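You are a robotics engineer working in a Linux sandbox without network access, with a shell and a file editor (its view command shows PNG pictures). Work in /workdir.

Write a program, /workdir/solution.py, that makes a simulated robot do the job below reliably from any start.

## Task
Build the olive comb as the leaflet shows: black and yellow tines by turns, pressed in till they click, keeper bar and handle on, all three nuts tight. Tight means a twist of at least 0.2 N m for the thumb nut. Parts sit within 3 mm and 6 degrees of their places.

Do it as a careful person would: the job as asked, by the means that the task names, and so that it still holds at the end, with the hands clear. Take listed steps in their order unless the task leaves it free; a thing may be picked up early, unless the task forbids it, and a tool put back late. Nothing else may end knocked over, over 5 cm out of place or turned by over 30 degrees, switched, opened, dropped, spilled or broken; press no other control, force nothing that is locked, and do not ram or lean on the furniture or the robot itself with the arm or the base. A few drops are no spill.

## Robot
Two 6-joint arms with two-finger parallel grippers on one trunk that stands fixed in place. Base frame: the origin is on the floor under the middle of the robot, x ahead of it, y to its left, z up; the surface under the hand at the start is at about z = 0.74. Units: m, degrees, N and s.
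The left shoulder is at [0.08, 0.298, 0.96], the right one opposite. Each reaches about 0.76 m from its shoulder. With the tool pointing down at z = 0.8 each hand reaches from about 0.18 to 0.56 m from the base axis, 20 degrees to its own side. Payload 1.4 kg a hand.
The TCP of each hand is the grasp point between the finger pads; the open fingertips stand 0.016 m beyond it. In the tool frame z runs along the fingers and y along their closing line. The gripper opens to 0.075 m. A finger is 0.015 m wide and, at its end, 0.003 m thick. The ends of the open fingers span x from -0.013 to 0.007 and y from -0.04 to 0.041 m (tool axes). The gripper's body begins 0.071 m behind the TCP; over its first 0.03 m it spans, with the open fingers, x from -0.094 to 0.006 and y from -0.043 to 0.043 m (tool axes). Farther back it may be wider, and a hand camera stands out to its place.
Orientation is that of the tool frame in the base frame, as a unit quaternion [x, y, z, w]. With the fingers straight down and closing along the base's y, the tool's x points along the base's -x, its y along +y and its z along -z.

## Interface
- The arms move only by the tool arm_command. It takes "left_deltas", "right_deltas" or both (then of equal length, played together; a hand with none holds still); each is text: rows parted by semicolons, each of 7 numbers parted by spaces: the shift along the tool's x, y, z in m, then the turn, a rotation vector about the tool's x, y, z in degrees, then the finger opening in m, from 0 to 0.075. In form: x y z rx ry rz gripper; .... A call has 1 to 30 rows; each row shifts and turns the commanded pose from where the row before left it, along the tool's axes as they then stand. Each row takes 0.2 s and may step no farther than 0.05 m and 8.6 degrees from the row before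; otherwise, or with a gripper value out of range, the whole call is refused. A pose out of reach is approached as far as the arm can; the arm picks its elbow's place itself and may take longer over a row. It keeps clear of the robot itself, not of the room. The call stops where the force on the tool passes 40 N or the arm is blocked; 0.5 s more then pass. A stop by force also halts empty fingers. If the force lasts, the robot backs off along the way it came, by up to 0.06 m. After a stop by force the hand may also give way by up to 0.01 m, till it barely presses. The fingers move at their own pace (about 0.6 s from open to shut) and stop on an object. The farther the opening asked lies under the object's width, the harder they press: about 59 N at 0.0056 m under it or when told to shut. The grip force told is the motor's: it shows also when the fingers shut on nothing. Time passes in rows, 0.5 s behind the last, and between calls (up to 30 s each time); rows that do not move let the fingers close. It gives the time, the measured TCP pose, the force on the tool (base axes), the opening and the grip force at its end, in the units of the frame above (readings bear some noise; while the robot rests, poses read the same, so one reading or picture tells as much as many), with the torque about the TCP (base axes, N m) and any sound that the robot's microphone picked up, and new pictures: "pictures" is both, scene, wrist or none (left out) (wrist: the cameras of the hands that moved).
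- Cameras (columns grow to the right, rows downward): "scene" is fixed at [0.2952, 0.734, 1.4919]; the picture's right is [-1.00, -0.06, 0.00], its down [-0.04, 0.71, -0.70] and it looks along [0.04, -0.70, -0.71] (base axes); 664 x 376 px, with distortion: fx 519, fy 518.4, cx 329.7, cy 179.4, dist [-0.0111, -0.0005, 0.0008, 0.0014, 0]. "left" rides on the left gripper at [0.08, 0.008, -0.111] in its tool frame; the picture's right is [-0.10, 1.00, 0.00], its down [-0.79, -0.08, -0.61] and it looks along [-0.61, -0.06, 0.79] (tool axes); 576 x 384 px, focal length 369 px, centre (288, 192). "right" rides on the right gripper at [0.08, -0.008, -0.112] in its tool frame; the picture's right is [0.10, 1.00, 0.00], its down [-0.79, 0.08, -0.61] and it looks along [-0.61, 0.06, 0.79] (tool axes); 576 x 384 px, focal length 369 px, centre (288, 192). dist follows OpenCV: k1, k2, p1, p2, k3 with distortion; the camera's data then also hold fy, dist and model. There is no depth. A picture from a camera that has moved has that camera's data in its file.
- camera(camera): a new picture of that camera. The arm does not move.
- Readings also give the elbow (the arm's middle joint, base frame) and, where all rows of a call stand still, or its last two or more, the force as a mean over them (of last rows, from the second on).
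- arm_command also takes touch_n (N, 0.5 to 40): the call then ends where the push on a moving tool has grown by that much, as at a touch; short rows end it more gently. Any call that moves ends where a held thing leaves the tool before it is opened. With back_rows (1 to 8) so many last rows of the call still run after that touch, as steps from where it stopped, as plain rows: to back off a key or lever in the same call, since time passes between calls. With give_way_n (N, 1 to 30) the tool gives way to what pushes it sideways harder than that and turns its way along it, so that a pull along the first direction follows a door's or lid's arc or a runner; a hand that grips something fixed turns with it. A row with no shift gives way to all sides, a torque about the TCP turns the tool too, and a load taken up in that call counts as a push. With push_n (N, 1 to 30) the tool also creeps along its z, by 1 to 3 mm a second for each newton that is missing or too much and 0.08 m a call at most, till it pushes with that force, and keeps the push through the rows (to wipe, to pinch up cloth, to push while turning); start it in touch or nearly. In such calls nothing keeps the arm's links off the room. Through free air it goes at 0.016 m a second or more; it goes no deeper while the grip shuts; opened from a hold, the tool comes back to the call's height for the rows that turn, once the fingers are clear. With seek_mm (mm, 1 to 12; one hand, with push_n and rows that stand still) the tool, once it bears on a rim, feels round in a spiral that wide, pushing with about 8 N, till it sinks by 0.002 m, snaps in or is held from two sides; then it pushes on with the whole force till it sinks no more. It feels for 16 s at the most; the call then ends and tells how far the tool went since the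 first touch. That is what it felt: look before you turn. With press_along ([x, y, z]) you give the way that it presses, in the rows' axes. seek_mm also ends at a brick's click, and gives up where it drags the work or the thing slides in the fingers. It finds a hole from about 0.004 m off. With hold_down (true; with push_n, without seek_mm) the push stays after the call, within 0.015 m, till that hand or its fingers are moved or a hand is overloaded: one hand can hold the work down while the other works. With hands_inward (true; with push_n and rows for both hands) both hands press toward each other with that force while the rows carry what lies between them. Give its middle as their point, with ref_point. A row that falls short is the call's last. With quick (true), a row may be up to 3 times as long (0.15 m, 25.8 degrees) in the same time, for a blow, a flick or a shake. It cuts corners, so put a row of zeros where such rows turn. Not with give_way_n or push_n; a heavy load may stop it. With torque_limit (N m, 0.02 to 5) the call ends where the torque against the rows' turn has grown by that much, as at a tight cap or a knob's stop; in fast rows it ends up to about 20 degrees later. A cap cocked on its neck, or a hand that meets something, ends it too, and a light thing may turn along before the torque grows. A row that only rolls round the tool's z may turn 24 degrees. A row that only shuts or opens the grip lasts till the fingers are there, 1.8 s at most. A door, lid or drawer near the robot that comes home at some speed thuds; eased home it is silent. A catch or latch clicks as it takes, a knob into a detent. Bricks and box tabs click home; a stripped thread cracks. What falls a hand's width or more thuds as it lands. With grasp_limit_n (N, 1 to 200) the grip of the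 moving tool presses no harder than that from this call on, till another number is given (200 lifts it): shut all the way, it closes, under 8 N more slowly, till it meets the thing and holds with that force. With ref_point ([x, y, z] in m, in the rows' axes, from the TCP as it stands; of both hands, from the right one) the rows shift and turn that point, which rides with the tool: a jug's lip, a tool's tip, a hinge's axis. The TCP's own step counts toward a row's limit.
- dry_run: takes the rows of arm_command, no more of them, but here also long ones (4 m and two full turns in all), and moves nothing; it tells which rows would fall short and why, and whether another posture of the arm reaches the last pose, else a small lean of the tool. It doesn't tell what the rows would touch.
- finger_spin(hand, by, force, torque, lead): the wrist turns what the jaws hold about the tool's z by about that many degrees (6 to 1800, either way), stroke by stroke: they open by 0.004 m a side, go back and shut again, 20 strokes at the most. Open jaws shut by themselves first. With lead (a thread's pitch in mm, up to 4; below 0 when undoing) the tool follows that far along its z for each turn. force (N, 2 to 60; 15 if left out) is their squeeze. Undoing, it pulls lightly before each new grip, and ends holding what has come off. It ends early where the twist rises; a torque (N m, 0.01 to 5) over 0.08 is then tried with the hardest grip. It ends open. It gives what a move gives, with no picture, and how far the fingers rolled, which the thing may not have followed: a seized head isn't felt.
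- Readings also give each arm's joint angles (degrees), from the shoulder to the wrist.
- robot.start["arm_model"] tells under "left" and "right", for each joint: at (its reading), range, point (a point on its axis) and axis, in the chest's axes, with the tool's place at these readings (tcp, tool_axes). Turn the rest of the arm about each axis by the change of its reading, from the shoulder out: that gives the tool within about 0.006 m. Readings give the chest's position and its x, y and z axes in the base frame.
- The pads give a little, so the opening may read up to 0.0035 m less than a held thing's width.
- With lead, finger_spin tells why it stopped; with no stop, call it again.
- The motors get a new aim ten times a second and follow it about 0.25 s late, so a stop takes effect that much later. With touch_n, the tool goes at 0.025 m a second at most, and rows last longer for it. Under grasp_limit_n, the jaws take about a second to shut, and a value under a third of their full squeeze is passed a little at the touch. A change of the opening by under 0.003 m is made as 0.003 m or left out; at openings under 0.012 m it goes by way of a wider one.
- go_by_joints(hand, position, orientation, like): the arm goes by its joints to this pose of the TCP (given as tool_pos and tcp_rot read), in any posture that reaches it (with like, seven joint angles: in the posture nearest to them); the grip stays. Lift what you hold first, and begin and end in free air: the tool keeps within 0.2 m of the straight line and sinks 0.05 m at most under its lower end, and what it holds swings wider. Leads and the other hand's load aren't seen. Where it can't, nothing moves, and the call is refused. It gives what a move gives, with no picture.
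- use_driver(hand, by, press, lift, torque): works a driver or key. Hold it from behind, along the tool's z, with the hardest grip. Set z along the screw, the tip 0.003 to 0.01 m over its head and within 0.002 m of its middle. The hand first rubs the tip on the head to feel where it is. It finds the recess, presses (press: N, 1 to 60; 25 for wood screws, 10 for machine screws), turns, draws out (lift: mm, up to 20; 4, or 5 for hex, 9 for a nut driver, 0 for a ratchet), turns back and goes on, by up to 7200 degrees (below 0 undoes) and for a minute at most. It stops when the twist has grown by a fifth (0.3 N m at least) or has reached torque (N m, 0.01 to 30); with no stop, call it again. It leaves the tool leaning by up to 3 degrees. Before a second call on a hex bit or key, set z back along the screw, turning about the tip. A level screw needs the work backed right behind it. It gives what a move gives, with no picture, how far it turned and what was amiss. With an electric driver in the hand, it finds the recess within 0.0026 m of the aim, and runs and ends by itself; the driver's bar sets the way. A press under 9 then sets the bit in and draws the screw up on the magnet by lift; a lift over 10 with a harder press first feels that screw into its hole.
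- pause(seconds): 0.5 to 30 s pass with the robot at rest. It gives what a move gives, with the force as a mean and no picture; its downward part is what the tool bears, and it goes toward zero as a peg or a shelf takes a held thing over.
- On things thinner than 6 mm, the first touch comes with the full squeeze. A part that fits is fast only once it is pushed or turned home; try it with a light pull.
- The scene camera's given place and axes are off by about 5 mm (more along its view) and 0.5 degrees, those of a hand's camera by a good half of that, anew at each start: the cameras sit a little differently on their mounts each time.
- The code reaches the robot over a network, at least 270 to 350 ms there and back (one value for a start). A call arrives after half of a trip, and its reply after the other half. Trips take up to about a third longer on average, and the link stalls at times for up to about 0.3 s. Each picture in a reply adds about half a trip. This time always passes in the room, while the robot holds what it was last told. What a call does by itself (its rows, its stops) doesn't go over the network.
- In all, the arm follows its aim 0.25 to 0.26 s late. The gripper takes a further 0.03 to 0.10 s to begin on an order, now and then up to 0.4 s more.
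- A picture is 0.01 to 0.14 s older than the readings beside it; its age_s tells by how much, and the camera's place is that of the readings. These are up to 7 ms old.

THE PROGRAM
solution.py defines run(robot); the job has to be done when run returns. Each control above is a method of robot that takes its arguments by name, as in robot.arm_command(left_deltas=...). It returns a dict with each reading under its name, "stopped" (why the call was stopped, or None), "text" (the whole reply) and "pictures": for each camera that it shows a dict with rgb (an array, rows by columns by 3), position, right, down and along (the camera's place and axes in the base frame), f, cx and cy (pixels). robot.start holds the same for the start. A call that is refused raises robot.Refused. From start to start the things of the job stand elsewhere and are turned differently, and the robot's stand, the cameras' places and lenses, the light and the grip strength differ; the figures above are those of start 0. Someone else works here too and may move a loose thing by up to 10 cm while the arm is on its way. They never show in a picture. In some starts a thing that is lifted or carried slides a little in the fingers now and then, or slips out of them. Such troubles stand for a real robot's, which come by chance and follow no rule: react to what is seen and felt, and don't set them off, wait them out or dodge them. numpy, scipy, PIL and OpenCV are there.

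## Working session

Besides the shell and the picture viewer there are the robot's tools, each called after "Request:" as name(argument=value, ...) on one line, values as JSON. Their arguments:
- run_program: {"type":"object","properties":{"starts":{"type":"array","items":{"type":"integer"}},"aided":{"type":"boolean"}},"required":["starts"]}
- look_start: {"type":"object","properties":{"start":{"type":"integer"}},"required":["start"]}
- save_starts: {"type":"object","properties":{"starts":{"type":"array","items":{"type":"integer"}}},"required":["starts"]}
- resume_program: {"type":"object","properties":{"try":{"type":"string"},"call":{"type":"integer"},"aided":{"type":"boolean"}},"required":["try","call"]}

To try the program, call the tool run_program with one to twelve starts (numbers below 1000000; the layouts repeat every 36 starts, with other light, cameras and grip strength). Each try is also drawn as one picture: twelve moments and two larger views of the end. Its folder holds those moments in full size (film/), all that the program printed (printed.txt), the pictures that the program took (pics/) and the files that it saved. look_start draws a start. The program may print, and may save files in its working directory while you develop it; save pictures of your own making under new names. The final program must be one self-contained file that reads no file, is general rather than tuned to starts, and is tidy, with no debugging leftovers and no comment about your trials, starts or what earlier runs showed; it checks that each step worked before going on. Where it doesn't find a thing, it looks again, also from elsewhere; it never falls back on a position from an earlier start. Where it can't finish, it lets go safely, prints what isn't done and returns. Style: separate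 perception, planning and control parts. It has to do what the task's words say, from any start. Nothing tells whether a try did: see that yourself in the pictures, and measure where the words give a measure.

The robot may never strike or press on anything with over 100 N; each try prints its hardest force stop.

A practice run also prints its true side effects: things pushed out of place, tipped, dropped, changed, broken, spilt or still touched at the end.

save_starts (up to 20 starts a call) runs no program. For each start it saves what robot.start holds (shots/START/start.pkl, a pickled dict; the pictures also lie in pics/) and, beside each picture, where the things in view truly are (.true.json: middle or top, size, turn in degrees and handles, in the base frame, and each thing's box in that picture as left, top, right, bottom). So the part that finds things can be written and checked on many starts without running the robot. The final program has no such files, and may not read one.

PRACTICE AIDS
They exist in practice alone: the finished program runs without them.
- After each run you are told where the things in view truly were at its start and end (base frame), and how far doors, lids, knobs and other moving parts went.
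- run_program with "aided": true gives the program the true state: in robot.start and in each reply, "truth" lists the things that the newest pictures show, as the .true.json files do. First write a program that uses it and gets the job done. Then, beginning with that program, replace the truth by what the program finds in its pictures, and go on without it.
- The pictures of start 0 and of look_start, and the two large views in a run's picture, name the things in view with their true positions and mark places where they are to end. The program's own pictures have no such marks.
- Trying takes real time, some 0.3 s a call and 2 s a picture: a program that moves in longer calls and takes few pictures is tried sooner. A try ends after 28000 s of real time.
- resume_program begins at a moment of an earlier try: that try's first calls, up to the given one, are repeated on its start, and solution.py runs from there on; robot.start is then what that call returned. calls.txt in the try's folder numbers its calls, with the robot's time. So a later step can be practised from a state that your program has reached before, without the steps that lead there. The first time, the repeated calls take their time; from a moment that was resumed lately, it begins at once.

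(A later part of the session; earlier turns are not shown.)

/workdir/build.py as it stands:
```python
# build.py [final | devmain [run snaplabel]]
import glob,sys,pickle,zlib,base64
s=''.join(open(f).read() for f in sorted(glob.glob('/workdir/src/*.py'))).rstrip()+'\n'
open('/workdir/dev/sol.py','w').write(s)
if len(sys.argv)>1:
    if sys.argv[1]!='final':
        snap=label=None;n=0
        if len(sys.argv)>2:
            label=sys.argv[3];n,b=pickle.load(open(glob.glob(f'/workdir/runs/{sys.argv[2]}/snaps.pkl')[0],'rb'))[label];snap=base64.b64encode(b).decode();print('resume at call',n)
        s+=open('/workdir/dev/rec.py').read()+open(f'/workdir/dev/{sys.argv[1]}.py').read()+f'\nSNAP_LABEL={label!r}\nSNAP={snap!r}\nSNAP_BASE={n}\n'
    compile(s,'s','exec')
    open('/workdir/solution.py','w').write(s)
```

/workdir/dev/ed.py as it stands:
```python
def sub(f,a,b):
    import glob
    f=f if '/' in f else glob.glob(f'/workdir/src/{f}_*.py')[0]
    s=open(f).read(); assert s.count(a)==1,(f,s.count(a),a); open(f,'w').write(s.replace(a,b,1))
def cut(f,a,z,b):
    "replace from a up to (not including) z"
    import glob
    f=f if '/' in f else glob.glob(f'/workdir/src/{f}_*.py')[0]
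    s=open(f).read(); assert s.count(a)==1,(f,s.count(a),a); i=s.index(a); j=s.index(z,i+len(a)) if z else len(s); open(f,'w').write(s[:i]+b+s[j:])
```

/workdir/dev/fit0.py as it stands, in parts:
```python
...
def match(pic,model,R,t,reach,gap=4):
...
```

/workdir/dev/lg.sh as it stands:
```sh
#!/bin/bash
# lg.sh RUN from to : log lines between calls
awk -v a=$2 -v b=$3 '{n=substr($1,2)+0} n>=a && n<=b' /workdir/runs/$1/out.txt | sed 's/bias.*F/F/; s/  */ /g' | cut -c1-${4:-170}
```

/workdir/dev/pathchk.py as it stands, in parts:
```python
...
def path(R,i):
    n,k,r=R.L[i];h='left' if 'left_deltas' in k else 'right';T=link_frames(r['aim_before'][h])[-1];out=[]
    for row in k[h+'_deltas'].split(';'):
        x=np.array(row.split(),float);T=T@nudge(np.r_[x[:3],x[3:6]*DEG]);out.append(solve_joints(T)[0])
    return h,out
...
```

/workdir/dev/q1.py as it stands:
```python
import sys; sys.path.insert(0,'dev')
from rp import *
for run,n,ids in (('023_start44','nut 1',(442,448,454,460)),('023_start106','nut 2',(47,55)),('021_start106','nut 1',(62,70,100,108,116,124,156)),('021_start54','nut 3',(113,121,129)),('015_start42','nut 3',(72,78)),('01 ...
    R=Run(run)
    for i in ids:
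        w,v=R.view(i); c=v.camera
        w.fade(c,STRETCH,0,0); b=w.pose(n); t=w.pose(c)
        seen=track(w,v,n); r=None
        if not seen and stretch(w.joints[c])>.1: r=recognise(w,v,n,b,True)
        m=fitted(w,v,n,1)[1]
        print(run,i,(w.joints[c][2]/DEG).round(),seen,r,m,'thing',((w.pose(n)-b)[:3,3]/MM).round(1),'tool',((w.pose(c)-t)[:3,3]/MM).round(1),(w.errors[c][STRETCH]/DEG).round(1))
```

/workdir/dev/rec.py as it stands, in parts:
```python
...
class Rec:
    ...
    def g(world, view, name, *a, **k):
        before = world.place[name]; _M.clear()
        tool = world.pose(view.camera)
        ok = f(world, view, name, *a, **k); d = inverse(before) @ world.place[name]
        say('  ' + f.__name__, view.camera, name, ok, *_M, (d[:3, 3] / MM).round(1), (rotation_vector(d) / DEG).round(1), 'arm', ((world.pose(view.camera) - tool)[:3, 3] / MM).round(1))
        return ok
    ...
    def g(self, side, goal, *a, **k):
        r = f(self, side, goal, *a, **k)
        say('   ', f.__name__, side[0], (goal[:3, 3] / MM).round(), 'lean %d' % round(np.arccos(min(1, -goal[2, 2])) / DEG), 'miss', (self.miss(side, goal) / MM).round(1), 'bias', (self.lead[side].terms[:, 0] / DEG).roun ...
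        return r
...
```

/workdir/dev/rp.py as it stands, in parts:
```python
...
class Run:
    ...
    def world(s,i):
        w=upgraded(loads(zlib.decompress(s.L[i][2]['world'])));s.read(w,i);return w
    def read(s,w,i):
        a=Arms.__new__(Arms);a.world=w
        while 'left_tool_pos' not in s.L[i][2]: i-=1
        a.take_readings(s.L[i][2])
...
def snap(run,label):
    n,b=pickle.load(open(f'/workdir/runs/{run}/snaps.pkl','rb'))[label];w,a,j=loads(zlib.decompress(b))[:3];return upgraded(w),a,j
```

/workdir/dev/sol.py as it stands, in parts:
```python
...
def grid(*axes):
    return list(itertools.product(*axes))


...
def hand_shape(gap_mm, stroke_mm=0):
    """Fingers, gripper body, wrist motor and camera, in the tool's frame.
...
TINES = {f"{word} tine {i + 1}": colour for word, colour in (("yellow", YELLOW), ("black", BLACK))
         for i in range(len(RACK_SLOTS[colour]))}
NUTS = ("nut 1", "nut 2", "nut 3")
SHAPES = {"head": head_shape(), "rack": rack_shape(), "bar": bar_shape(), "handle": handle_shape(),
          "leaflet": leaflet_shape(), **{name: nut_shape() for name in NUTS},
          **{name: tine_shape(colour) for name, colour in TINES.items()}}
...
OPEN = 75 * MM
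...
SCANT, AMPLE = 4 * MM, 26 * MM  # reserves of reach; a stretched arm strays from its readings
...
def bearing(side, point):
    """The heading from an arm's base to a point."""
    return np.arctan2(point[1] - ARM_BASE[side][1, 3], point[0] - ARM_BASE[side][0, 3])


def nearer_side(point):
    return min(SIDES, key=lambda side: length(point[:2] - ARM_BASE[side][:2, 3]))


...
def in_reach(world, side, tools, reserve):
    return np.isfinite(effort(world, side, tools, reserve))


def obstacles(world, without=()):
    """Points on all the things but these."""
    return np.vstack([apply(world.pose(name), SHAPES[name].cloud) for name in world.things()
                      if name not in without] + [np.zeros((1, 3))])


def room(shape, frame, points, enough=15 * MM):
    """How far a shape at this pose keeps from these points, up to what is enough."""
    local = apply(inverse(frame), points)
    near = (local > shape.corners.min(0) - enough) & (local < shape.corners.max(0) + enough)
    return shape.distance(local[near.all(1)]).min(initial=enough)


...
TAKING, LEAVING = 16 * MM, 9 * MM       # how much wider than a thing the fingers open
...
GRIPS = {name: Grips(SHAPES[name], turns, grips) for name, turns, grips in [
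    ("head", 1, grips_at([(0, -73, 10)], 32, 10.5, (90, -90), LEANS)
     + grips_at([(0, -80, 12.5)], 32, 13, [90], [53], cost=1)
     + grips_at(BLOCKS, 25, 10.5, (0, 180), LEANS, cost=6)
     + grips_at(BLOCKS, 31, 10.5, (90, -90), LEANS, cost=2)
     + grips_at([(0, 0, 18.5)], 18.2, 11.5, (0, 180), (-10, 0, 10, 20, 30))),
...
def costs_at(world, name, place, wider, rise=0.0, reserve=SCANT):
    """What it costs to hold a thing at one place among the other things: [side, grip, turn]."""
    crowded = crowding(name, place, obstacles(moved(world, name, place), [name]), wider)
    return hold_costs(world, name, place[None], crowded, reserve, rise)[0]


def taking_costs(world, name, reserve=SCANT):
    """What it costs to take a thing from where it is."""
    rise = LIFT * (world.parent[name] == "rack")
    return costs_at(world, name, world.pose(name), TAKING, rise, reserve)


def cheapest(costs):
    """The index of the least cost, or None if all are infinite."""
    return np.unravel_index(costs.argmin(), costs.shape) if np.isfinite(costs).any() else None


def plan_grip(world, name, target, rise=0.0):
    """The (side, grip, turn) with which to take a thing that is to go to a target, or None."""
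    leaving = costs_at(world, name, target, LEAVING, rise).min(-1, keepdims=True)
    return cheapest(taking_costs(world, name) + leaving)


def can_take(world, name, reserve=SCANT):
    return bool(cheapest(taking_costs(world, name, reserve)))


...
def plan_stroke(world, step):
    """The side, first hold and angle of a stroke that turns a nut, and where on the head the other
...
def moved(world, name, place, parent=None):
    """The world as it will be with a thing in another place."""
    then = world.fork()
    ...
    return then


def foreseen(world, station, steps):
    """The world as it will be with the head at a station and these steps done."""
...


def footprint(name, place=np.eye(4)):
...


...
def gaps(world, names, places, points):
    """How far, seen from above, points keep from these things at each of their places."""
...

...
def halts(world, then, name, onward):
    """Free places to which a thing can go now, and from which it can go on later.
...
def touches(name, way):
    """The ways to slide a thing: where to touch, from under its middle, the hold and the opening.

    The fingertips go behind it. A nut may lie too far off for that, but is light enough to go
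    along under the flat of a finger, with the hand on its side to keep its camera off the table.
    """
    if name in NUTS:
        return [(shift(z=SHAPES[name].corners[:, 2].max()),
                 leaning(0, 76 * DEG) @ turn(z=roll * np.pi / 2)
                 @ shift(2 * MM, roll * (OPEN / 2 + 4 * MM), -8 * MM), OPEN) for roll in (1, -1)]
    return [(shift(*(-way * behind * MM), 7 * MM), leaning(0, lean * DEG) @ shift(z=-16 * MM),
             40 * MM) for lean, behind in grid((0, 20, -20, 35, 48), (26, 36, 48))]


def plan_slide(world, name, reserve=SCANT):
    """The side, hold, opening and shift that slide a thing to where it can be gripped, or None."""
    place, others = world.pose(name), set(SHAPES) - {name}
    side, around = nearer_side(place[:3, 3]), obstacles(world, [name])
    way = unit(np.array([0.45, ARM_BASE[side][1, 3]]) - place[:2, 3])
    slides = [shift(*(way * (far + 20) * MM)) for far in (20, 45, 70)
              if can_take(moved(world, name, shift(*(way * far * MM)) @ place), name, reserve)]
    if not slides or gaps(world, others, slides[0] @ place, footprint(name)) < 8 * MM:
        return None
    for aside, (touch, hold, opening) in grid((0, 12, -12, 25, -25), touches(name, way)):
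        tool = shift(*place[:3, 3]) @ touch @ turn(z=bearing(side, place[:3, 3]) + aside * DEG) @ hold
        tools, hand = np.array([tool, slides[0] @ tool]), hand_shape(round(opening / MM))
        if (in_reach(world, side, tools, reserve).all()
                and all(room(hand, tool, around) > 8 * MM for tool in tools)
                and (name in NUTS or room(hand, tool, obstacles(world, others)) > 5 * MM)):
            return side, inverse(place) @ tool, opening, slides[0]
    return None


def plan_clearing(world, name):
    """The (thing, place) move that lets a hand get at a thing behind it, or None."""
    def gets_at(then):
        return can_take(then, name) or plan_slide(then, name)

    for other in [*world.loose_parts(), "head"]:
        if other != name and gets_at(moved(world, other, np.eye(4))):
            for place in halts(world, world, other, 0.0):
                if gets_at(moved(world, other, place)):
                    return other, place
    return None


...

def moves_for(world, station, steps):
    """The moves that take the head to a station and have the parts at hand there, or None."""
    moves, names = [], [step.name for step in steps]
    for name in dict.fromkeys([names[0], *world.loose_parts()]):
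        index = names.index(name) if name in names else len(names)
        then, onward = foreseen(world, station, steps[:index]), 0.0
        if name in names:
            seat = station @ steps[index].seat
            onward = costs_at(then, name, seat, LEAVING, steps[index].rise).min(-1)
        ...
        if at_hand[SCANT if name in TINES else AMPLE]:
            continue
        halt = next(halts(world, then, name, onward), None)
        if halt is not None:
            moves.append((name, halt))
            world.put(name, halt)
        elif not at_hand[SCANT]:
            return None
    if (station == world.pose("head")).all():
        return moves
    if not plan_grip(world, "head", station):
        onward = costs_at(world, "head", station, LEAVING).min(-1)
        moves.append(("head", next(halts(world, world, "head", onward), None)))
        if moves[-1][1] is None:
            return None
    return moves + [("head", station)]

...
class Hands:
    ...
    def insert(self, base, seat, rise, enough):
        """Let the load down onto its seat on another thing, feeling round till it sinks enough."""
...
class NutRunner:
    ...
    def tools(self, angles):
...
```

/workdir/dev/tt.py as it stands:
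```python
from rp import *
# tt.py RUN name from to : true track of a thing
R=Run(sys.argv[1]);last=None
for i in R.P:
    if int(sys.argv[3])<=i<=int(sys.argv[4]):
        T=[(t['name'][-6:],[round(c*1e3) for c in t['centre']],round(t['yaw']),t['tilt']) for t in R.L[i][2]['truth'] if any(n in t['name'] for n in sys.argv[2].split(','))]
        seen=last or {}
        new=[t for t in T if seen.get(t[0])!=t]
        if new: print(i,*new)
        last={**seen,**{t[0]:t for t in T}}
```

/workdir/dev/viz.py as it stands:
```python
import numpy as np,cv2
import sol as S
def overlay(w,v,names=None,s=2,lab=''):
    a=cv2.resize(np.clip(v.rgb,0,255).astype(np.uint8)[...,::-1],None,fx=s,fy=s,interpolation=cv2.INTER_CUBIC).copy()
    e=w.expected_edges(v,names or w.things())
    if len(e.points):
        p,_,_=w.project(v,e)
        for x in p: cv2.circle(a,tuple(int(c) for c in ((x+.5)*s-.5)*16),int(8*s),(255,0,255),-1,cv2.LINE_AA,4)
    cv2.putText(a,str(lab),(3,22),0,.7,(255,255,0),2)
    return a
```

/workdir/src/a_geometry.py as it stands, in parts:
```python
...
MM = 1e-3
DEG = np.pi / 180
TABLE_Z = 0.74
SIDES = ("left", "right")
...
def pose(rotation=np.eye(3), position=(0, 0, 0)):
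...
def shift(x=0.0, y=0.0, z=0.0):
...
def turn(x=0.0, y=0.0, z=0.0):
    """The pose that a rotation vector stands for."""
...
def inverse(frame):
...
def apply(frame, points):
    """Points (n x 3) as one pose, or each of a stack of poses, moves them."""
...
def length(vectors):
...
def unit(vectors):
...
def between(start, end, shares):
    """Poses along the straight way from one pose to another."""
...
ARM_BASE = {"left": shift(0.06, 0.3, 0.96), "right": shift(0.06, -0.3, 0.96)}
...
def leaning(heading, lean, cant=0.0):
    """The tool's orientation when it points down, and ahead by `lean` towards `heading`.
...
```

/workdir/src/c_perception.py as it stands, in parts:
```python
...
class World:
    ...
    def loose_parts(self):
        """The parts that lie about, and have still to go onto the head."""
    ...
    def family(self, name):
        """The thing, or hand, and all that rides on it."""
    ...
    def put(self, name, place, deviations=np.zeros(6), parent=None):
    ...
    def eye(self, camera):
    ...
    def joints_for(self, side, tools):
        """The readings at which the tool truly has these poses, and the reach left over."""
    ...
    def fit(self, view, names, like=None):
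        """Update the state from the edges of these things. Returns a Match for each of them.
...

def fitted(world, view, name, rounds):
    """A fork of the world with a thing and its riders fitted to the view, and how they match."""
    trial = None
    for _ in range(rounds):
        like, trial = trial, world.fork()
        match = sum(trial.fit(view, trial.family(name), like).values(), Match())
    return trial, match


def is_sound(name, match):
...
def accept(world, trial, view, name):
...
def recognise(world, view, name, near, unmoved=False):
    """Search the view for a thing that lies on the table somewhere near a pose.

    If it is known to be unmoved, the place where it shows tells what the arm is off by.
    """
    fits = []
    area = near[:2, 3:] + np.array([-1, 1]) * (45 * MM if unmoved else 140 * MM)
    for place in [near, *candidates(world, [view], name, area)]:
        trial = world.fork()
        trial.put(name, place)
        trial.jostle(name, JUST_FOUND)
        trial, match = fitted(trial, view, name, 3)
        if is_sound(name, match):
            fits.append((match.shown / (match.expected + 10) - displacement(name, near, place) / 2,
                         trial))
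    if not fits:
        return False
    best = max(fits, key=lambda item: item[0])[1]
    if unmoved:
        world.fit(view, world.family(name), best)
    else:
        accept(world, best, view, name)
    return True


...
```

```bash
cd /workdir && export OMP_NUM_THREADS=1 && python - <<'E'
import sys; sys.path.insert(0,'dev')
from ed import *
sub('c','''def fitted(world, view, name, rounds):
    """A fork of the world with a thing and its riders fitted to the view, and how they match."""
    trial = None
''','''def fitted(world, view, name, rounds, trial=None):
    """A fork of the world with a thing and its riders fitted to the view, and how they match."""
''')
sub('c','''        world.fit(view, world.family(name), best)
    else:
        accept(world, best, view, name)
''','''        best, match = fitted(world, view, name, 1, best)
        if not is_sound(name, match):
            return False
    accept(world, best, view, name)
''')
E
python build.py; python dev/q1.py | grep -E "023|start40"; cat dev/t_plan.py; sh dev/lg.sh 023_start90 40 66 150 | grep -v "track right \(nut\|bar\)"; python dev/tt.py 023_start90 handle 0 470 | head -20
```

```text
023_start44 442 -60.0 True None Match(expected=55, shown=55) thing [ 0.1 -0.  -0. ] tool [ -8.7 -15.6  -5.9] [-1.6  0.2  0.6  0.4 -0.   0. ]
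023_start44 448 -64.0 True None Match(expected=50, shown=49) thing [ 0.2  0.  -0. ] tool [ -8.2 -14.3  -7.3] [-1.5  0.4  0.6  0.3 -0.   0. ]
023_start44 454 -67.0 False True Match(expected=46, shown=46) thing [ 0.3  0.  -0. ] tool [-11.  -19.6  -8.5] [-2.   0.4  0.7  0.5 -0.   0. ]
023_start44 460 -71.0 True None Match(expected=53, shown=51) thing [ 6.5  4.5 -0. ] tool [ -7.4 -13.4  -8.2] [-1.4  0.5  0.5  0.2 -0.   0. ]
023_start106 47 -53.0 False True Match(expected=53, shown=49) thing [ 1.8  0.2 -0. ] tool [ -2.4 -18.4  -8.2] [-1.9  0.4  0.7  0.3 -0.   0. ]
023_start106 55 -55.0 True None Match(expected=51, shown=51) thing [ 6.7  6.  -0. ] tool [ -2.3 -12.   -8.7] [-1.1  0.5  0.6  0.1 -0.   0. ]
015_start40 309 -46.0 False False Match(expected=64, shown=0) thing [0. 0. 0.] tool [0. 0. 0.] [0. 0. 0. 0. 0. 0.]
import sys,pickle,time,os;sys.path.insert(0,'/workdir');sys.path.insert(0,'/workdir/dev');os.chdir('/workdir')
from sol import *
import sol as S,tab
from mont import mont
np.set_printoptions(precision=2,suppress=True,linewidth=200)
LEAF=pickle.load(open('dev/leaf.pkl','rb'))
def tp(t):
    T=on_table(*t['centre'][:2],t['yaw']*DEG)
    return T@shift(y=.035) if t['name']=='comb head' else T
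def mk(i):
    d=pickle.load(open(f'shots/{i}/start.pkl','rb'));w=World(d['pictures']['scene']);T=tab.truth(i)
    for h in SIDES: w.read_arm(h,solve_joints(inverse(ARM_BASE[h])@parking(h))[0],.075)
    g=lambda n:[tp(t) for t in T if t['name']==n]
    w.put('head',g('comb head')[0]);w.put('bar',g('keeper bar')[0]);w.put('handle',g('comb handle')[0]);w.put('leaflet',LEAF[i])
    L=g('long tine');w.put('rack',on_table(*np.mean([t[:2,3] for t in L],0),yaw_of(L[0]))@shift(y=-.024))
    for c in (BLACK,YELLOW):
        for n,s in zip([n for n in TINES if TINES[n]==c],RACK_SLOTS[c]): w.put(n,s,parent='rack')
    N=g('thumb nut');rng=np.random.default_rng(i)
    v=View('scene',d['pictures']['scene']);v.classify(w.eye('scene'));w.put('nut 1',np.eye(4))
    N+=[c for c in candidates(w,[v],'nut 1',WORK_AREA) if all(length(c[:2,3]-n[:2,3])>.03 for n in N)]
    for n,p in zip(NUTS,N): w.put(n,p)
    if os.environ.get('ERR'):
        r=np.random.default_rng(i+int(os.environ['ERR']))
        for h in SIDES: w.errors[h][[0,1,9,10,11]]=r.normal(size=5)*[.008,.008,3*DEG,2*DEG,2*DEG]
    for n in NUTS[len(N):]:
        while True:
            p=shift(*rng.uniform(-.08,.02,1),*rng.uniform(-.12,.1,1))@N[0]
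            if gaps(w,w.things(),p,footprint(n))>.03: w.put(n,p);break
    P=obstacles(w)[:-1,:2];w.table=(P.min(0)-[0,.11],P.max(0)+[0,.11])
    return w
def draw(ws,lab):
    a=np.full((300,400,3),255,np.uint8);px=lambda p:np.c_[200-(p[:,1]+.05)*330,300-(p[:,0]-.02)*330].astype(np.int32)
    cv2.rectangle(a,*map(tuple,px(np.array(ws[0].table))),(200,200,200),1)
    for k,w in enumerate(ws):
        for n in w.things():
            col={'head':(0,100,255),'bar':(120,120,120),'handle':(30,80,140),'rack':(100,200,220),'leaflet':(255,200,200)}.get(n,(0,160,0) if n in NUTS else (0,0,0))
            for s in SHAPES[n].solids:
                h=cv2.convexHull(px(apply(w.pose(n),s.corners)))
                cv2.fillConvexPoly(a,h,col) if k==1 else cv2.polylines(a,[h],True,col if k==0 else (255,0,255) if n=='head' else col)
    for h in SIDES: cv2.circle(a,tuple(px(ARM_BASE[h][None,:3,3])[0]),4,(0,0,0),-1)
    cv2.putText(a,str(lab),(3,22),0,.7,(0,0,255),2);return a
if __name__=='__main__':
  ims=[]
  for i in eval(sys.argv[1]):
    w=mk(i);t0=time.time();steps=leaflet_steps(w);ws=[w.fork()];s=f'{i:2d}'
    try:
      served=0
      for k,st in enumerate(steps):
        if served<=0:
            for n in w.loose_parts():
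              for _ in range(2):
                if not can_take(w,n):
                    P=plan_slide(w,n)
                    if P: w.put(n,P[3]@w.pose(n));s+=f' [SLIDE {n} {P[2]} {P[3][:2,3]}]'
                    elif (m:=plan_clearing(w,n)): w.put(*m);s+=f' [CLEAR {m[0]}]'
            moves,served=plan_arrangement(w,steps[k:]);s+=f' <{served}>'
            for n,p in moves:
                g=plan_grip(w,n,p);w.put(n,p);s+=' [H%s%d %.2f,%.2f,%d]'%('LR'[g[0]],g[1],p[0,3],p[1,3],yaw_of(p)/DEG) if n=='head' else ' [%s]'%n[0]
            ws.append(w.fork())
        g=plan_grip(w,st.name,w.pose('head')@st.seat,st.rise)
        lean=lambda T:round(np.arccos(-T[2,2])/DEG)
        if k>11 and k!=14: s+=' %s%s%d'%(st.name[0],'LR'[g[0]],lean(GRIPS[st.name].tools[g[1],0]))
        if st.name in NUTS:
            h,T,sp,po=plan_stroke(w,st);s+='/%s%d%s%s'%(h[0],lean(T),'' if sp>2 else ':%d'%round(sp/DEG),'' if po is None else '+%d'%lean(po))
        w.put(st.name,st.seat,parent='head');served-=1
    except Trouble as e: s+=' FAIL '+str(e)
    print(s,'%.0fs'%(time.time()-t0),flush=True);ims.append(draw(ws,i))
  mont(ims,sys.argv[2] if len(sys.argv)>2 else 'v/a.png',5,.9)
[40 102] travel r [ 430. -120. 924.] lean 12 miss [ 0.8 1.2 -1.4] F [3.1, 2.4, 1.1] gap 74.9
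[41 102] track right handle True 63/65 [-1.2 -0.3 -0. ] [-0. 0. 0.1] arm [0.5 0.3 0.7]
[41 102] > take nut 2 (1 2 1)
[42 107] travel r [ 524. -197. 830.] lean 10 miss [-1.3 -0.4 0.5] F [-10.9, -1.5, 0.0] gap 74.9
[44 110] travel r [ 536. -193. 793.] lean 10 miss [ 2.4 2.4 -1.3] F [14.5, 2.3, -1.7] gap 42.9
[46 113] travel r [ 536. -193. 761.] lean 10 miss [0.8 0.4 3.7] F [0.7, 0.6, 0.4] gap 42.9
[47 115] glide r [ 536. -193. 761.] lean 10 miss [-0.6 -0.3 -0.2] F [-6.4, -2.0, 1.8] gap 42.9
[48 116] > set_down (0.498 -0.082 0)
[49 120] travel r [496. -83. 765.] lean 10 miss [-1.6 0.4 0.3] F [0.7, -0.8, 1.0] gap 26.6
[50 121] glide r [496. -83. 759.] lean 10 miss [-5.5 -0.5 -1.3] F [-14.4, -7.3, 3.0] gap 26.6
[50 121] > let_go None (0.498 -0.082 0)
[51 123] > find_again nut 2 right
[52 127] travel r [ 416. -128. 949.] lean 12 miss [-1.2 0.5 -3. ] F [4.3, 1.5, 1.6] gap 36.5
[53 127] recognise right nut 2 True 28/28 28/28 [-7.3 -0.2 -0. ] [ 0. -0. -0.] arm [0.3 0. 0. ]
[53 127] > slide handle right (0.031 0.024 -171) 0.0400 (-0.053 -0.038 0)
[54 133] travel r [ 613. -166. 806.] lean 35 miss [ 0.9 0.2 -0.2] F [-0.4, 1.3, 0.7] gap 36.5
[55 133] track right handle False 0/157 29/151 [-0. 0. -0.] [-0. 0. -0.] arm [0. 0. 0.]
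[55 133] TROUBLE the handle is not where it was ['arrange', 'bring_within_reach', 'slide', 'reach_for', 'make_sure', 'glance']
[55 133] SNAP trouble55
[55 133] stretch [ 0.07 -0.05 -0.1 -0.17 -0.02 0.04] [-0.46 0.03 -0. -0.07 -0.11 0.02]
[55 133] > find_again handle
[56 137] travel r [ 479. -218. 925.] lean 24 miss [-1.9 0.9 -0.9] F [9.5, 1.8, 1.3] gap 36.5
[57 137] recognise right handle True 14/79 66/66 38/68 66/66 [ 68.8 -31.7 0. ] [ 0. -0. 1.8] arm [-0.5 0.7 -0.1]
[57 137] PLAN (3 ((nut 2 (0.423 0.318 0)) (nut 3 (0.423 -0.557 0)) (head (0.478 -0.142 100)))) cpu 21.18
[57 137] > move nut 2 (0.423 0.318 0)
[57 137] > review left [0.42 0.32 0.74]
[58 165] travel r [ 200. -500. 1000.] lean 0 miss [-0. -0.1 2.4] F [1.0, -0.5, 0.2] gap 36.5
[59 168] travel l [385. 320. 936.] lean 0 miss [-0.5 -1.2 1.2] F [-6.8, -0.5, -2.7] gap 74.9
[60 168] track left bar None 0/0 0/0 [ 0. -0. 0.] [ 0. -0. 0.] arm [0. 0. 0.]
[60 168] track left handle None 0/0 0/0 [0. 0. 0.] [-0. -0. 0.] arm [0. 0. 0.]
[60 168] track left nut 1 None 0/0 0/0 [0. 0. 0.] [-0. -0. -0.] arm [0. 0. 0.]
[60 168] track left nut 2 None 0/0 0/0 [0. 0. 0.] [ 0. -0. 0.] arm [0. 0. 0.]
[60 168] track left nut 3 None 0/0 0/0 [-0. 0. 0.] [ 0. -0. -0.] arm [0. 0. 0.]
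[60 168] > take nut 2 (0 4 21)
[61 175] travel l [462. -54. 820.] lean 30 miss [-0.7 -0. 0.1] F [-0.6, 0.1, 1.5] gap 74.9
[62 175] track left nut 2 True 47/47 [-0. -0.9 0. ] [-0. 0. 0.] arm [-0.2 1.5 -1.1]
[63 177] travel l [487. -79. 793.] lean 30 miss [ 1.7 -1.4 -0.2] F [-11.6, 10.6, 1.3] gap 42.9
[64 177] track left nut 2 True 61/62 [ 0.1 -0. 0. ] [-0. 0. 0.] arm [ 0.4 0.4 -0.9]
[65 180] travel l [487. -79. 760.] lean 30 miss [ 0.7 -0.5 4.2] F [-1.6, 0.6, 1.3] gap 42.9
[66 182] glide l [487. -79. 760.] lean 30 miss [ 0.5 -0.3 -0.1] F [7.2, -5.3, -0.3] gap 42.9
0 ('handle', [605, -188, 753], 3, 0)
55 ('handle', [672, -217, 753], 5, 0)
93 ('handle', [671, -216, 753], 3, 0)
```

```bash
cd /workdir && export OMP_NUM_THREADS=1 && python - <<'E'
import sys; sys.path.insert(0,'dev')
from ed import *
cut('e','''    The fingertips go behind it.''','def plan_slide','''    The fingertips go behind it. A nut may lie too far off for that, but is light enough to go
    along under the flat of a finger. A hand on its side can lean more, and so it reaches farther.
    """
    if name in NUTS:
        return [(shift(z=SHAPES[name].corners[:, 2].max()),
                 leaning(0, 76 * DEG) @ turn(z=roll * np.pi / 2)
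                 @ shift(2 * MM, roll * (OPEN / 2 + 4 * MM), -8 * MM), OPEN) for roll in (1, -1)]
    return [(shift(*(-way * behind * MM), 7 * MM),
             leaning(0, lean * DEG) @ turn(z=roll * np.pi / 2) @ shift(z=-16 * MM),
             0 if roll else 40 * MM)
            for lean, roll in grid((0, 20, -20), [0]) + grid((30, 40, 48, 55), (1, -1))
            for behind in (26, 36, 48, 60, 72)]


''')
s=open('dev/t_plan.py').read()
s=s.replace('''              for _ in range(2):
                if not can_take(w,n):
                    P=plan_slide(w,n)''','''              for res in (AMPLE,SCANT,SCANT):
                if not can_take(w,n,res):
                    P=plan_slide(w,n,res)''').replace("elif (m:=","elif res==SCANT and (m:=").replace("{n} {P[2]}","{n} {res} {P[2]}")
s=s.replace("        lean=lambda","""        sp=min(w.joints_for(SIDES[g[0]],w.pose(st.name)@GRIPS[st.name].tools[g[1],g[2]])[1],1)
        c=costs_at(w,st.name,w.pose('head')@st.seat,LEAVING,st.rise)[g[0],g[1]];sp2=w.joints_for(SIDES[g[0]],w.pose('head')@st.seat@GRIPS[st.name].tools[g[1],c.argmin()])[1]
        if min(sp,sp2)<.026: s+=' !%s:%d/%d'%(st.name[0],sp/MM,sp2/MM)
        lean=lambda""").replace("g=plan_grip(w,n,p);w.put","g=plan_grip(w,n,p);sp=w.joints_for(SIDES[g[0]],w.pose(n)@GRIPS[n].tools[g[1],g[2]])[1];s+=' !%d'%(sp/MM) if sp<.026 else '';w.put")
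open('dev/t_plan.py','w').write(s)
E
python build.py; cat > dev/q1.py <<'E'
import sys; sys.path.insert(0,'dev')
from rp import *
w,a,j=snap('023_start90','trouble465')
for res in (AMPLE,SCANT):
    P=plan_slide(w,'handle',res); print(P and (P[0],P[1][:3,3],P[2],P[3][:2,3],np.arccos(-P[1][2,2])/DEG))
print(plan_clearing(w,'handle'))
E
python dev/q1.py; (python dev/t_plan.py "range(0,18)" v/a.png > /tmp/p1.txt 2>&1 & python dev/t_plan.py "range(18,36)" v/b.png > /tmp/p2.txt 2>&1; wait); cat /tmp/p1.txt /tmp/p2.txt
```

```text
None
None
None
 0 <16> [n] [HL1 0.42,0.01,-109] nR0/r10:60+0 !n:56/7 nR30/l0:90+10 nR0/r0:90+30 17s
 1 <16> [HR1 0.39,0.02,-59] nR30/r0:90+10 nR30/l10:60+0 nR0/l0:90+30 17s
 2 <16> [h] [HR66 0.39,0.01,-59] nR30/r0:90+10 nR20/l10:60+0 nR20/l0:90+30 18s
 3 <16> [h] [HR42 0.39,0.01,-59] nR30/r0:90+10 nR20/l10:60+0 nR0/l0:90+30 16s
 4 <16> [b] [h] [n] [HR2 0.43,0.01,-59] nR0/r10:90+10 nR20/l10:60+0 nR30/l0:90+40 18s
 5 <16> [n] [HL65 0.42,0.04,-90] nR0/r10:90+10 nL30/l10:90+10 nR0/r0:60+30 19s
 6 <14> [n] [HR47 0.44,-0.03,110] nR20/l10:60+0 nR0/r0:90+10 <2> [h] [n] [HR10 0.54,-0.17,-10] nR0/r10:90+40 28s
 7 <16> [b] [h] [HL3 0.42,-0.04,-59] nR0/r0:90+10 nR10/l20:60+0 nR0/l10:90+30 20s
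 8 <14> [b] [n] [n] [HL5 0.46,-0.02,-109] nR0/r0:60+0 nL0/l10:60+10 <2> [n] [HR4 0.48,-0.34,-59] nR0/r0:60+40 34s
 9 <14> [b] [n] [n] !24 [HL64 0.43,0.03,100] nL0/l10:90+10 nR0/r0:60+10 <2> !23 [HL9 0.51,0.05,-50] nR30/r30+40 28s
10 <14> [b] [n] [HL4 0.46,-0.06,-100] nR0/r10:90+10 nR30/l0:60+10 <2> [h] [HR4 0.52,-0.06,-30] nR0/r0:60+40 34s
11 <16> [b] nR0/r10:90+10 nR30/l0:60+10 nR10/r0:60+30 25s
12 <16> [n] [HR61 0.52,-0.16,119] [HR66 0.44,-0.00,-59] nR0/r10:90+10 nR30/l10:60+10 nR20/r30+40 19s
13 <16> [n] [HR2 0.43,0.00,-109] nR0/r10:60+0 nL0/l0:90+10 nR20/r0:90+30 21s
14 <14> !11 [n] [n] [HR4 0.55,-0.16,0] [HR9 0.46,-0.20,110] nR0/l20:60+0 nR0/r0+20 <2> [h] [HR9 0.54,-0.22,-19] nR30/r0:90+40 34s
15 [SLIDE nut 1 0.026000000000000002 0.075 [-0.06 -0.01]] <16> [b] [n] !15 [HL12 0.39,-0.04,-59] nR20/r0:90+10 nR0/l20:60+0 nR0/l0:90+30 18s
16 <16> [b] !23 [HR11 0.39,-0.03,-120] nR0/r10:60+0 nR30/l0:90+10 nR30/r0:90+30 20s
17 <16> [h] [HL2 0.40,-0.07,-109] nR0/r0:60+10 nR30/l0:90+10 nR0/r0:90+30 17s
18 [CLEAR nut 1] [SLIDE handle 0.004 0 [-0.05 -0.04]] <14> [b] [n] [n] !5 [HL13 0.55,-0.01,40] [HR54 0.48,-0.12,-80] nR0/r0:90+10 nR30/l20:60+0 <2> [h] [HR4 0.52,-0.14,-40] nR0/r0:60+40 32s
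19 <16> [n] [HL2 0.42,0.04,-109] nR0/r10:60+0 nL0/l0:90+10 nR0/r10:90+30 18s
20 <16> [n] [HR5 0.46,0.01,-100] nR20/r0:60+10 nL0/l0:90+10 nR10/r0:60+30 18s
21 <16> [n] [HL4 0.47,-0.00,-100] nR20/r10:90+10 nL0/l0:60+10 nR10/r0:60+30 15s
22 <16> [h] [n] [HL5 0.44,-0.00,-100] nR20/r10:90+10 nL0/l0:90+10 nR20/r0:60+30 18s
23 <14> [b] [n] [HR62 0.45,-0.15,100] nR0/l20:60+0 nR30/r0:90+10 <2> [h] [n] [HR9 0.53,-0.23,-19] nR0/r0:90+40 30s
24 [SLIDE handle 0.026000000000000002 0 [-0.04 -0.01]] [SLIDE nut 3 0.026000000000000002 0.075 [-0.05  0.04]] <14> [n] [HR47 0.43,-0.04,110] nR30/l10:60+0 nR0/r0:90+10 <2> [h] [n] [HR10 0.53,-0.14,0] nR10/r10:90+40 33s
25 <16> [HL1 0.40,-0.03,-109] nR0/r0:60+10 nR30/l0:90+10 nR20/r0:90+30 20s
26 <16> [b] [h] [n] [n] [HL3 0.44,-0.05,-100] nR0/r10:90+10 nL0/l0:60+10 nR20/r0:60+30 17s
27 <16> [b] [h] [HL1 0.39,0.00,-120] nR0/r10:60+0 nR30/l0:90+10 nR0/r0:90+30 20s
28 <16> [n] [HL4 0.43,0.00,-109] nR0/r10:60+0 !n:69/10 nR30/l0:90+10 nR30/r0:90+30 22s
29 <16> [h] [n] [HL3 0.43,0.05,-109] nR30/r10:60+0 nL0/l0:90+10 nR20/r10:90+30 23s
30 <16> [h] [n] [n] [HR5 0.45,-0.02,-59] nR30/r10:90+10 nR20/l10:60+10 nR0/r30+40 20s
31 [SLIDE handle 0.026000000000000002 0 [-0.03 -0.03]] <16> [b] [n] !12 [HL10 0.52,0.37,0] [HL2 0.47,-0.05,-100] nR30/r10:90+10 !n:33/15 nR30/l10:60+10 nR0/r0:60+30 21s
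32 <14> [n] [n] !23 [HR14 0.67,-0.44,-59] [HR30 0.43,-0.06,100] nR20/l0:60+0 nR0/r0:90+10 <2> !20 [HR9 0.53,-0.30,-30] nR30/r0:90+48 31s
33 [SLIDE nut 2 0.026000000000000002 0.075 [-0.04 -0.01]] <16> [h] [n] [n] !6 [HL19 0.45,0.07,-90] nR0/r0:60+10 nL0/l0:90+10 nR20/l0:60+40 18s
34 [SLIDE nut 2 0.026000000000000002 0.075 [-0.06 -0.02]] <16> [b] [n] [n] !8 [HL65 0.40,-0.00,-120] nR0/r10:60+0 !n:41/25 nR30/l0:90+10 nR0/r0:90+30 18s
35 <16> [h] [n] [HL1 0.44,0.05,-109] nR0/r10:60+0 nL0/l0:90+10 nR10/r10:90+30 19s
```

```bash
cd /workdir && export OMP_NUM_THREADS=1 && cat > dev/q1.py <<'E'
import sys; sys.path.insert(0,'dev')
from rp import *
w,a,j=snap('023_start90','trouble465');name='handle'
for world in (w,moved(w,'head',np.eye(4))):
    place, others = world.pose(name), set(SHAPES) - {name}
    side, around = nearer_side(place[:3, 3]), obstacles(world, [name])
    way = unit(np.array([0.45, ARM_BASE[side][1, 3]]) - place[:2, 3])
    print(place[:2,3],[(far,can_take(moved(world, name, shift(*(way * far * MM)) @ place), name)) for far in (20,45,70,95,120)])
for touch,hold,opening in touches(name,way):
    tool = shift(*place[:3, 3]) @ touch @ turn(z=bearing(side, place[:3, 3])) @ hold; hand=hand_shape(round(opening / MM))
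    r=room(hand, tool, obstacles(world, others))
    if r>.003 and r<.012: print(round(length(touch[:2,3])/MM),round(np.arccos(-tool[2,2])/DEG),opening,'spare %.0f'%(world.joints_for(side,tool)[1]/MM),'room %.1f'%(r/MM), 'low %.1f'%((apply(tool,hand.corners)[:,2].min()-TABLE_Z)/MM))
E
python dev/q1.py
```

```text
[ 0.68 -0.22] [(20, False), (45, False), (70, False), (95, False), (120, True)]
[ 0.68 -0.22] [(20, False), (45, False), (70, False), (95, False), (120, True)]
26 0 0.04 spare -173 room 4.4 low 7.0
36 20 0.04 spare -93 room 8.7 low 4.8
26 20 0.04 spare -256 room 4.2 low 4.8
36 30 0 spare -9 room 4.0 low 5.5
48 30 0 spare -21 room 10.9 low 5.5
36 30 0 spare -14 room 3.4 low 5.5
48 30 0 spare -26 room 10.8 low 5.5
48 40 0 spare 15 room 4.5 low 5.1
60 40 0 spare 3 room 9.7 low 5.1
48 40 0 spare 10 room 4.1 low 5.1
60 40 0 spare -2 room 9.6 low 5.1
72 48 0 spare 15 room 6.8 low 4.8
72 48 0 spare 10 room 6.7 low 4.8
```

```bash
cd /workdir && export OMP_NUM_THREADS=1 && python - <<'E'
import sys; sys.path.insert(0,'dev')
from ed import *
sub('e','grid((0, 20, -20), [0]) + grid((30, 40, 48, 55), (1, -1))','grid((0, 20, -20), [0]) + grid((30, 40, 48), (1, -1))')
cut('e','''    slides = [shift(''','''def plan_clearing''','''    far = next((far for far in np.arange(20, 150, 25) * MM
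                if can_take(moved(world, name, shift(*(way * far)) @ place), name, reserve)), None)
    if far is None:
        return None
    slide = shift(*(way * (far + 20 * MM)))
    passed = between(place, slide @ place, np.linspace(0.3, 1, 6))
    if gaps(world, others, passed, footprint(name)).min() < 8 * MM:
        return None
    for aside, (touch, hold, opening) in grid((0, 12, -12, 25, -25), touches(name, way)):
        tool = shift(*place[:3, 3]) @ touch @ turn(z=bearing(side, place[:3, 3]) + aside * DEG) @ hold
        tools, hand = between(tool, slide @ tool, (0, 0.5, 1)), hand_shape(round(opening / MM))
        if (in_reach(world, side, tools, reserve).all()
                and all(room(hand, tool, around) > 8 * MM for tool in tools)
                and (name in NUTS or room(hand, tool, obstacles(world, others)) > 5 * MM)):
            return side, inverse(place) @ tool, opening, slide
    return None


''')
cut('e','''def moves_for(world, station, steps):''','''    if (station == world.pose("head")).all():''','''def fitting_costs(world, step):
    """What it costs each side and grip to fit a part; with an ample reserve, if any of them can."""
    for reserve in (AMPLE, SCANT):
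        costs = costs_at(world, step.name, world.pose("head") @ step.seat, LEAVING, step.rise, reserve)
        if cheapest(costs) and step.name not in TINES:      # a tine cannot change hands
            break
    return costs.min(-1)


def moves_for(world, station, steps):
    """The moves that take the head to a station and have the parts at hand there, or None."""
    moves, names = [], [step.name for step in steps]
    for name in dict.fromkeys([names[0], *world.loose_parts()]):
        index = names.index(name) if name in names else len(names)
        then, onward = foreseen(world, station, steps[:index]), 0.0
        if name in names:
            onward = fitting_costs(then, steps[index])
            if not cheapest(onward) or (name in NUTS and not plan_stroke(then, steps[index])):
                return None
        if world.parent[name] == "head":
            continue
        clear = gaps(then, then.family("head"), world.pose(name), SHAPES[name].cloud) > 15 * MM
        at_hand = {reserve: clear and (name not in names or cheapest(
            taking_costs(then, name, reserve).min(-1) + onward)) for reserve in (SCANT, AMPLE)}
        if at_hand[SCANT if name in TINES else AMPLE]:
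            continue
        halt = next(halts(world, then, name, onward), None)
        if halt is not None:
            moves.append((name, halt))
            world.put(name, halt)
        elif not at_hand[SCANT]:
            return None
''')
E
python build.py; cat > dev/q1.py <<'E'
import sys; sys.path.insert(0,'dev')
from rp import *
for lab in ('trouble465',):
  w,a,j=snap('023_start90',lab)
  for res in (AMPLE,SCANT):
    P=plan_slide(w,'handle',res); print(P and (P[0],P[1][:3,3],P[2],P[3][:2,3],np.arccos(-P[1][2,2])/DEG))
  print(plan_clearing(w,'handle'))
E
python dev/q1.py;  python dev/t_plan.py "[0,28,31]" v/a.png; cat dev/tight.py; python dev/tight.py 023 | cut -c1-220
```

```text
None
('right', array([0.06, 0.02, 0.02]), 0, array([-0.13, -0.05]), np.float64(47.99992535740205))
('nut 1', array([[ 1.  ,  0.  ,  0.  ,  0.5 ],
       [ 0.  ,  1.  ,  0.  , -0.43],
       [ 0.  ,  0.  ,  1.  ,  0.74],
       [ 0.  ,  0.  ,  0.  ,  1.  ]]))
 0 <16> [n] [n] [HL1 0.42,0.01,-109] nR0/r10:60+0 nL0/l0:90+10 nR0/r0:90+30 21s
28 <16> [n] [n] [HL4 0.43,0.00,-109] nR0/r10:60+0 nL0/l0:90+10 nR30/r0:90+30 23s
31 [SLIDE handle 0.026000000000000002 0 [-0.03 -0.03]] <16> [b] [n] [n] !12 [HL10 0.52,0.37,0] [HL2 0.47,-0.05,-100] nR30/r10:90+10 nL0/l10:60+10 nR0/r0:60+30 25s
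from rp import *
import re
def segs_of(d):
    lines=open(d+'/out.txt').read().split('\n');segs=[];st=None
    for l in lines:
        m=re.match(r'\[(\d+) ',l)
        if not m: continue
        i=int(m[1])
        if 'SNAP' in l and 'trouble' not in l or 'GAVE' in l or 'real time' in l:
            if st: segs.append((st,i,nut));st=None
            nut=l[-5:] if 'SNAP nut' in l else None
        if '> let_go head' in l and nut: st=i
    return lines,segs
for d in sorted(glob.glob(f'/workdir/runs/{sys.argv[1]}*')):
    R=Run(os.path.basename(d));lines,segs=segs_of(d)
    for a,b,n in segs:
        out=[]
        for i in [i for i in R.P if a<=i<=b]:
            T=R.L[i][2]['truth'];w=R.world(i);H=[t for t in T if t['name']=='comb head']
            if not H: continue
            H=H[0];p=(on_table(*H['centre'][:2],H['yaw']*DEG)@shift(y=.035)@w.place[n])[:3,3]
            N=[t for t in T if 'nut' in t['name'] and length(t['centre'][:2]-p[:2])<.015]
            if N: out.append((N[0]['yaw']-H['yaw'],N[0]['centre'][2]))
        tw=[l.split()[-1][1:4] for l in lines if '< twist' in l and a<=int(l[1:].split()[0])<=b]
        if out: print(d[-2:],n,[int((y-out[0][0])%360) for y,z in out],out[0][1],out[-1][1],*tw[-6:])
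38 nut 2 [0, 0, 0, 246, 132, 19, 267, 7, 326, 326, 326, 287, 258] 0.795 0.789 .26 .36 .39
38 nut 1 [0, 0, 0, 243, 125, 8, 253, 359, 336, 326, 326] 0.795 0.789 .47 .50 .51
44 nut 3 [0, 0, 0, 245, 133, 19, 265, 7, 339, 332, 330] 0.795 0.789 .43 .58 .59
44 nut 2 [0, 0, 0, 244, 127, 13, 259, 357, 328, 327, 325] 0.795 0.789 .51 .57 .58
54 nut 2 [0, 0, 0, 245, 133, 21, 268, 8, 326, 326, 326, 326, 326, 288, 261] 0.795 0.789 .34 .38 .52
54 nut 3 [0, 0, 0, 244, 129, 13, 257, 359, 332, 331, 330] 0.795 0.789 .54 .58 .52
77 nut 1 [0, 0, 0, 247, 133, 17, 262, 8, 325, 287, 261] 0.795 0.789 .24 .38 .46
77 nut 2 [0, 0, 0, 244, 129, 13, 259, 356, 325, 324, 322] 0.795 0.789 .64 .65 .48
90 nut 2 [0, 0, 0, 247, 129, 14, 258, 20, 20, 20, 20, 6, 329, 306, 294] 0.795 0.789 .64 .90 .59
90 nut 3 [0, 0, 0, 245, 131, 16, 260, 359, 326, 294, 292] 0.795 0.789 .66 .09 .12
```

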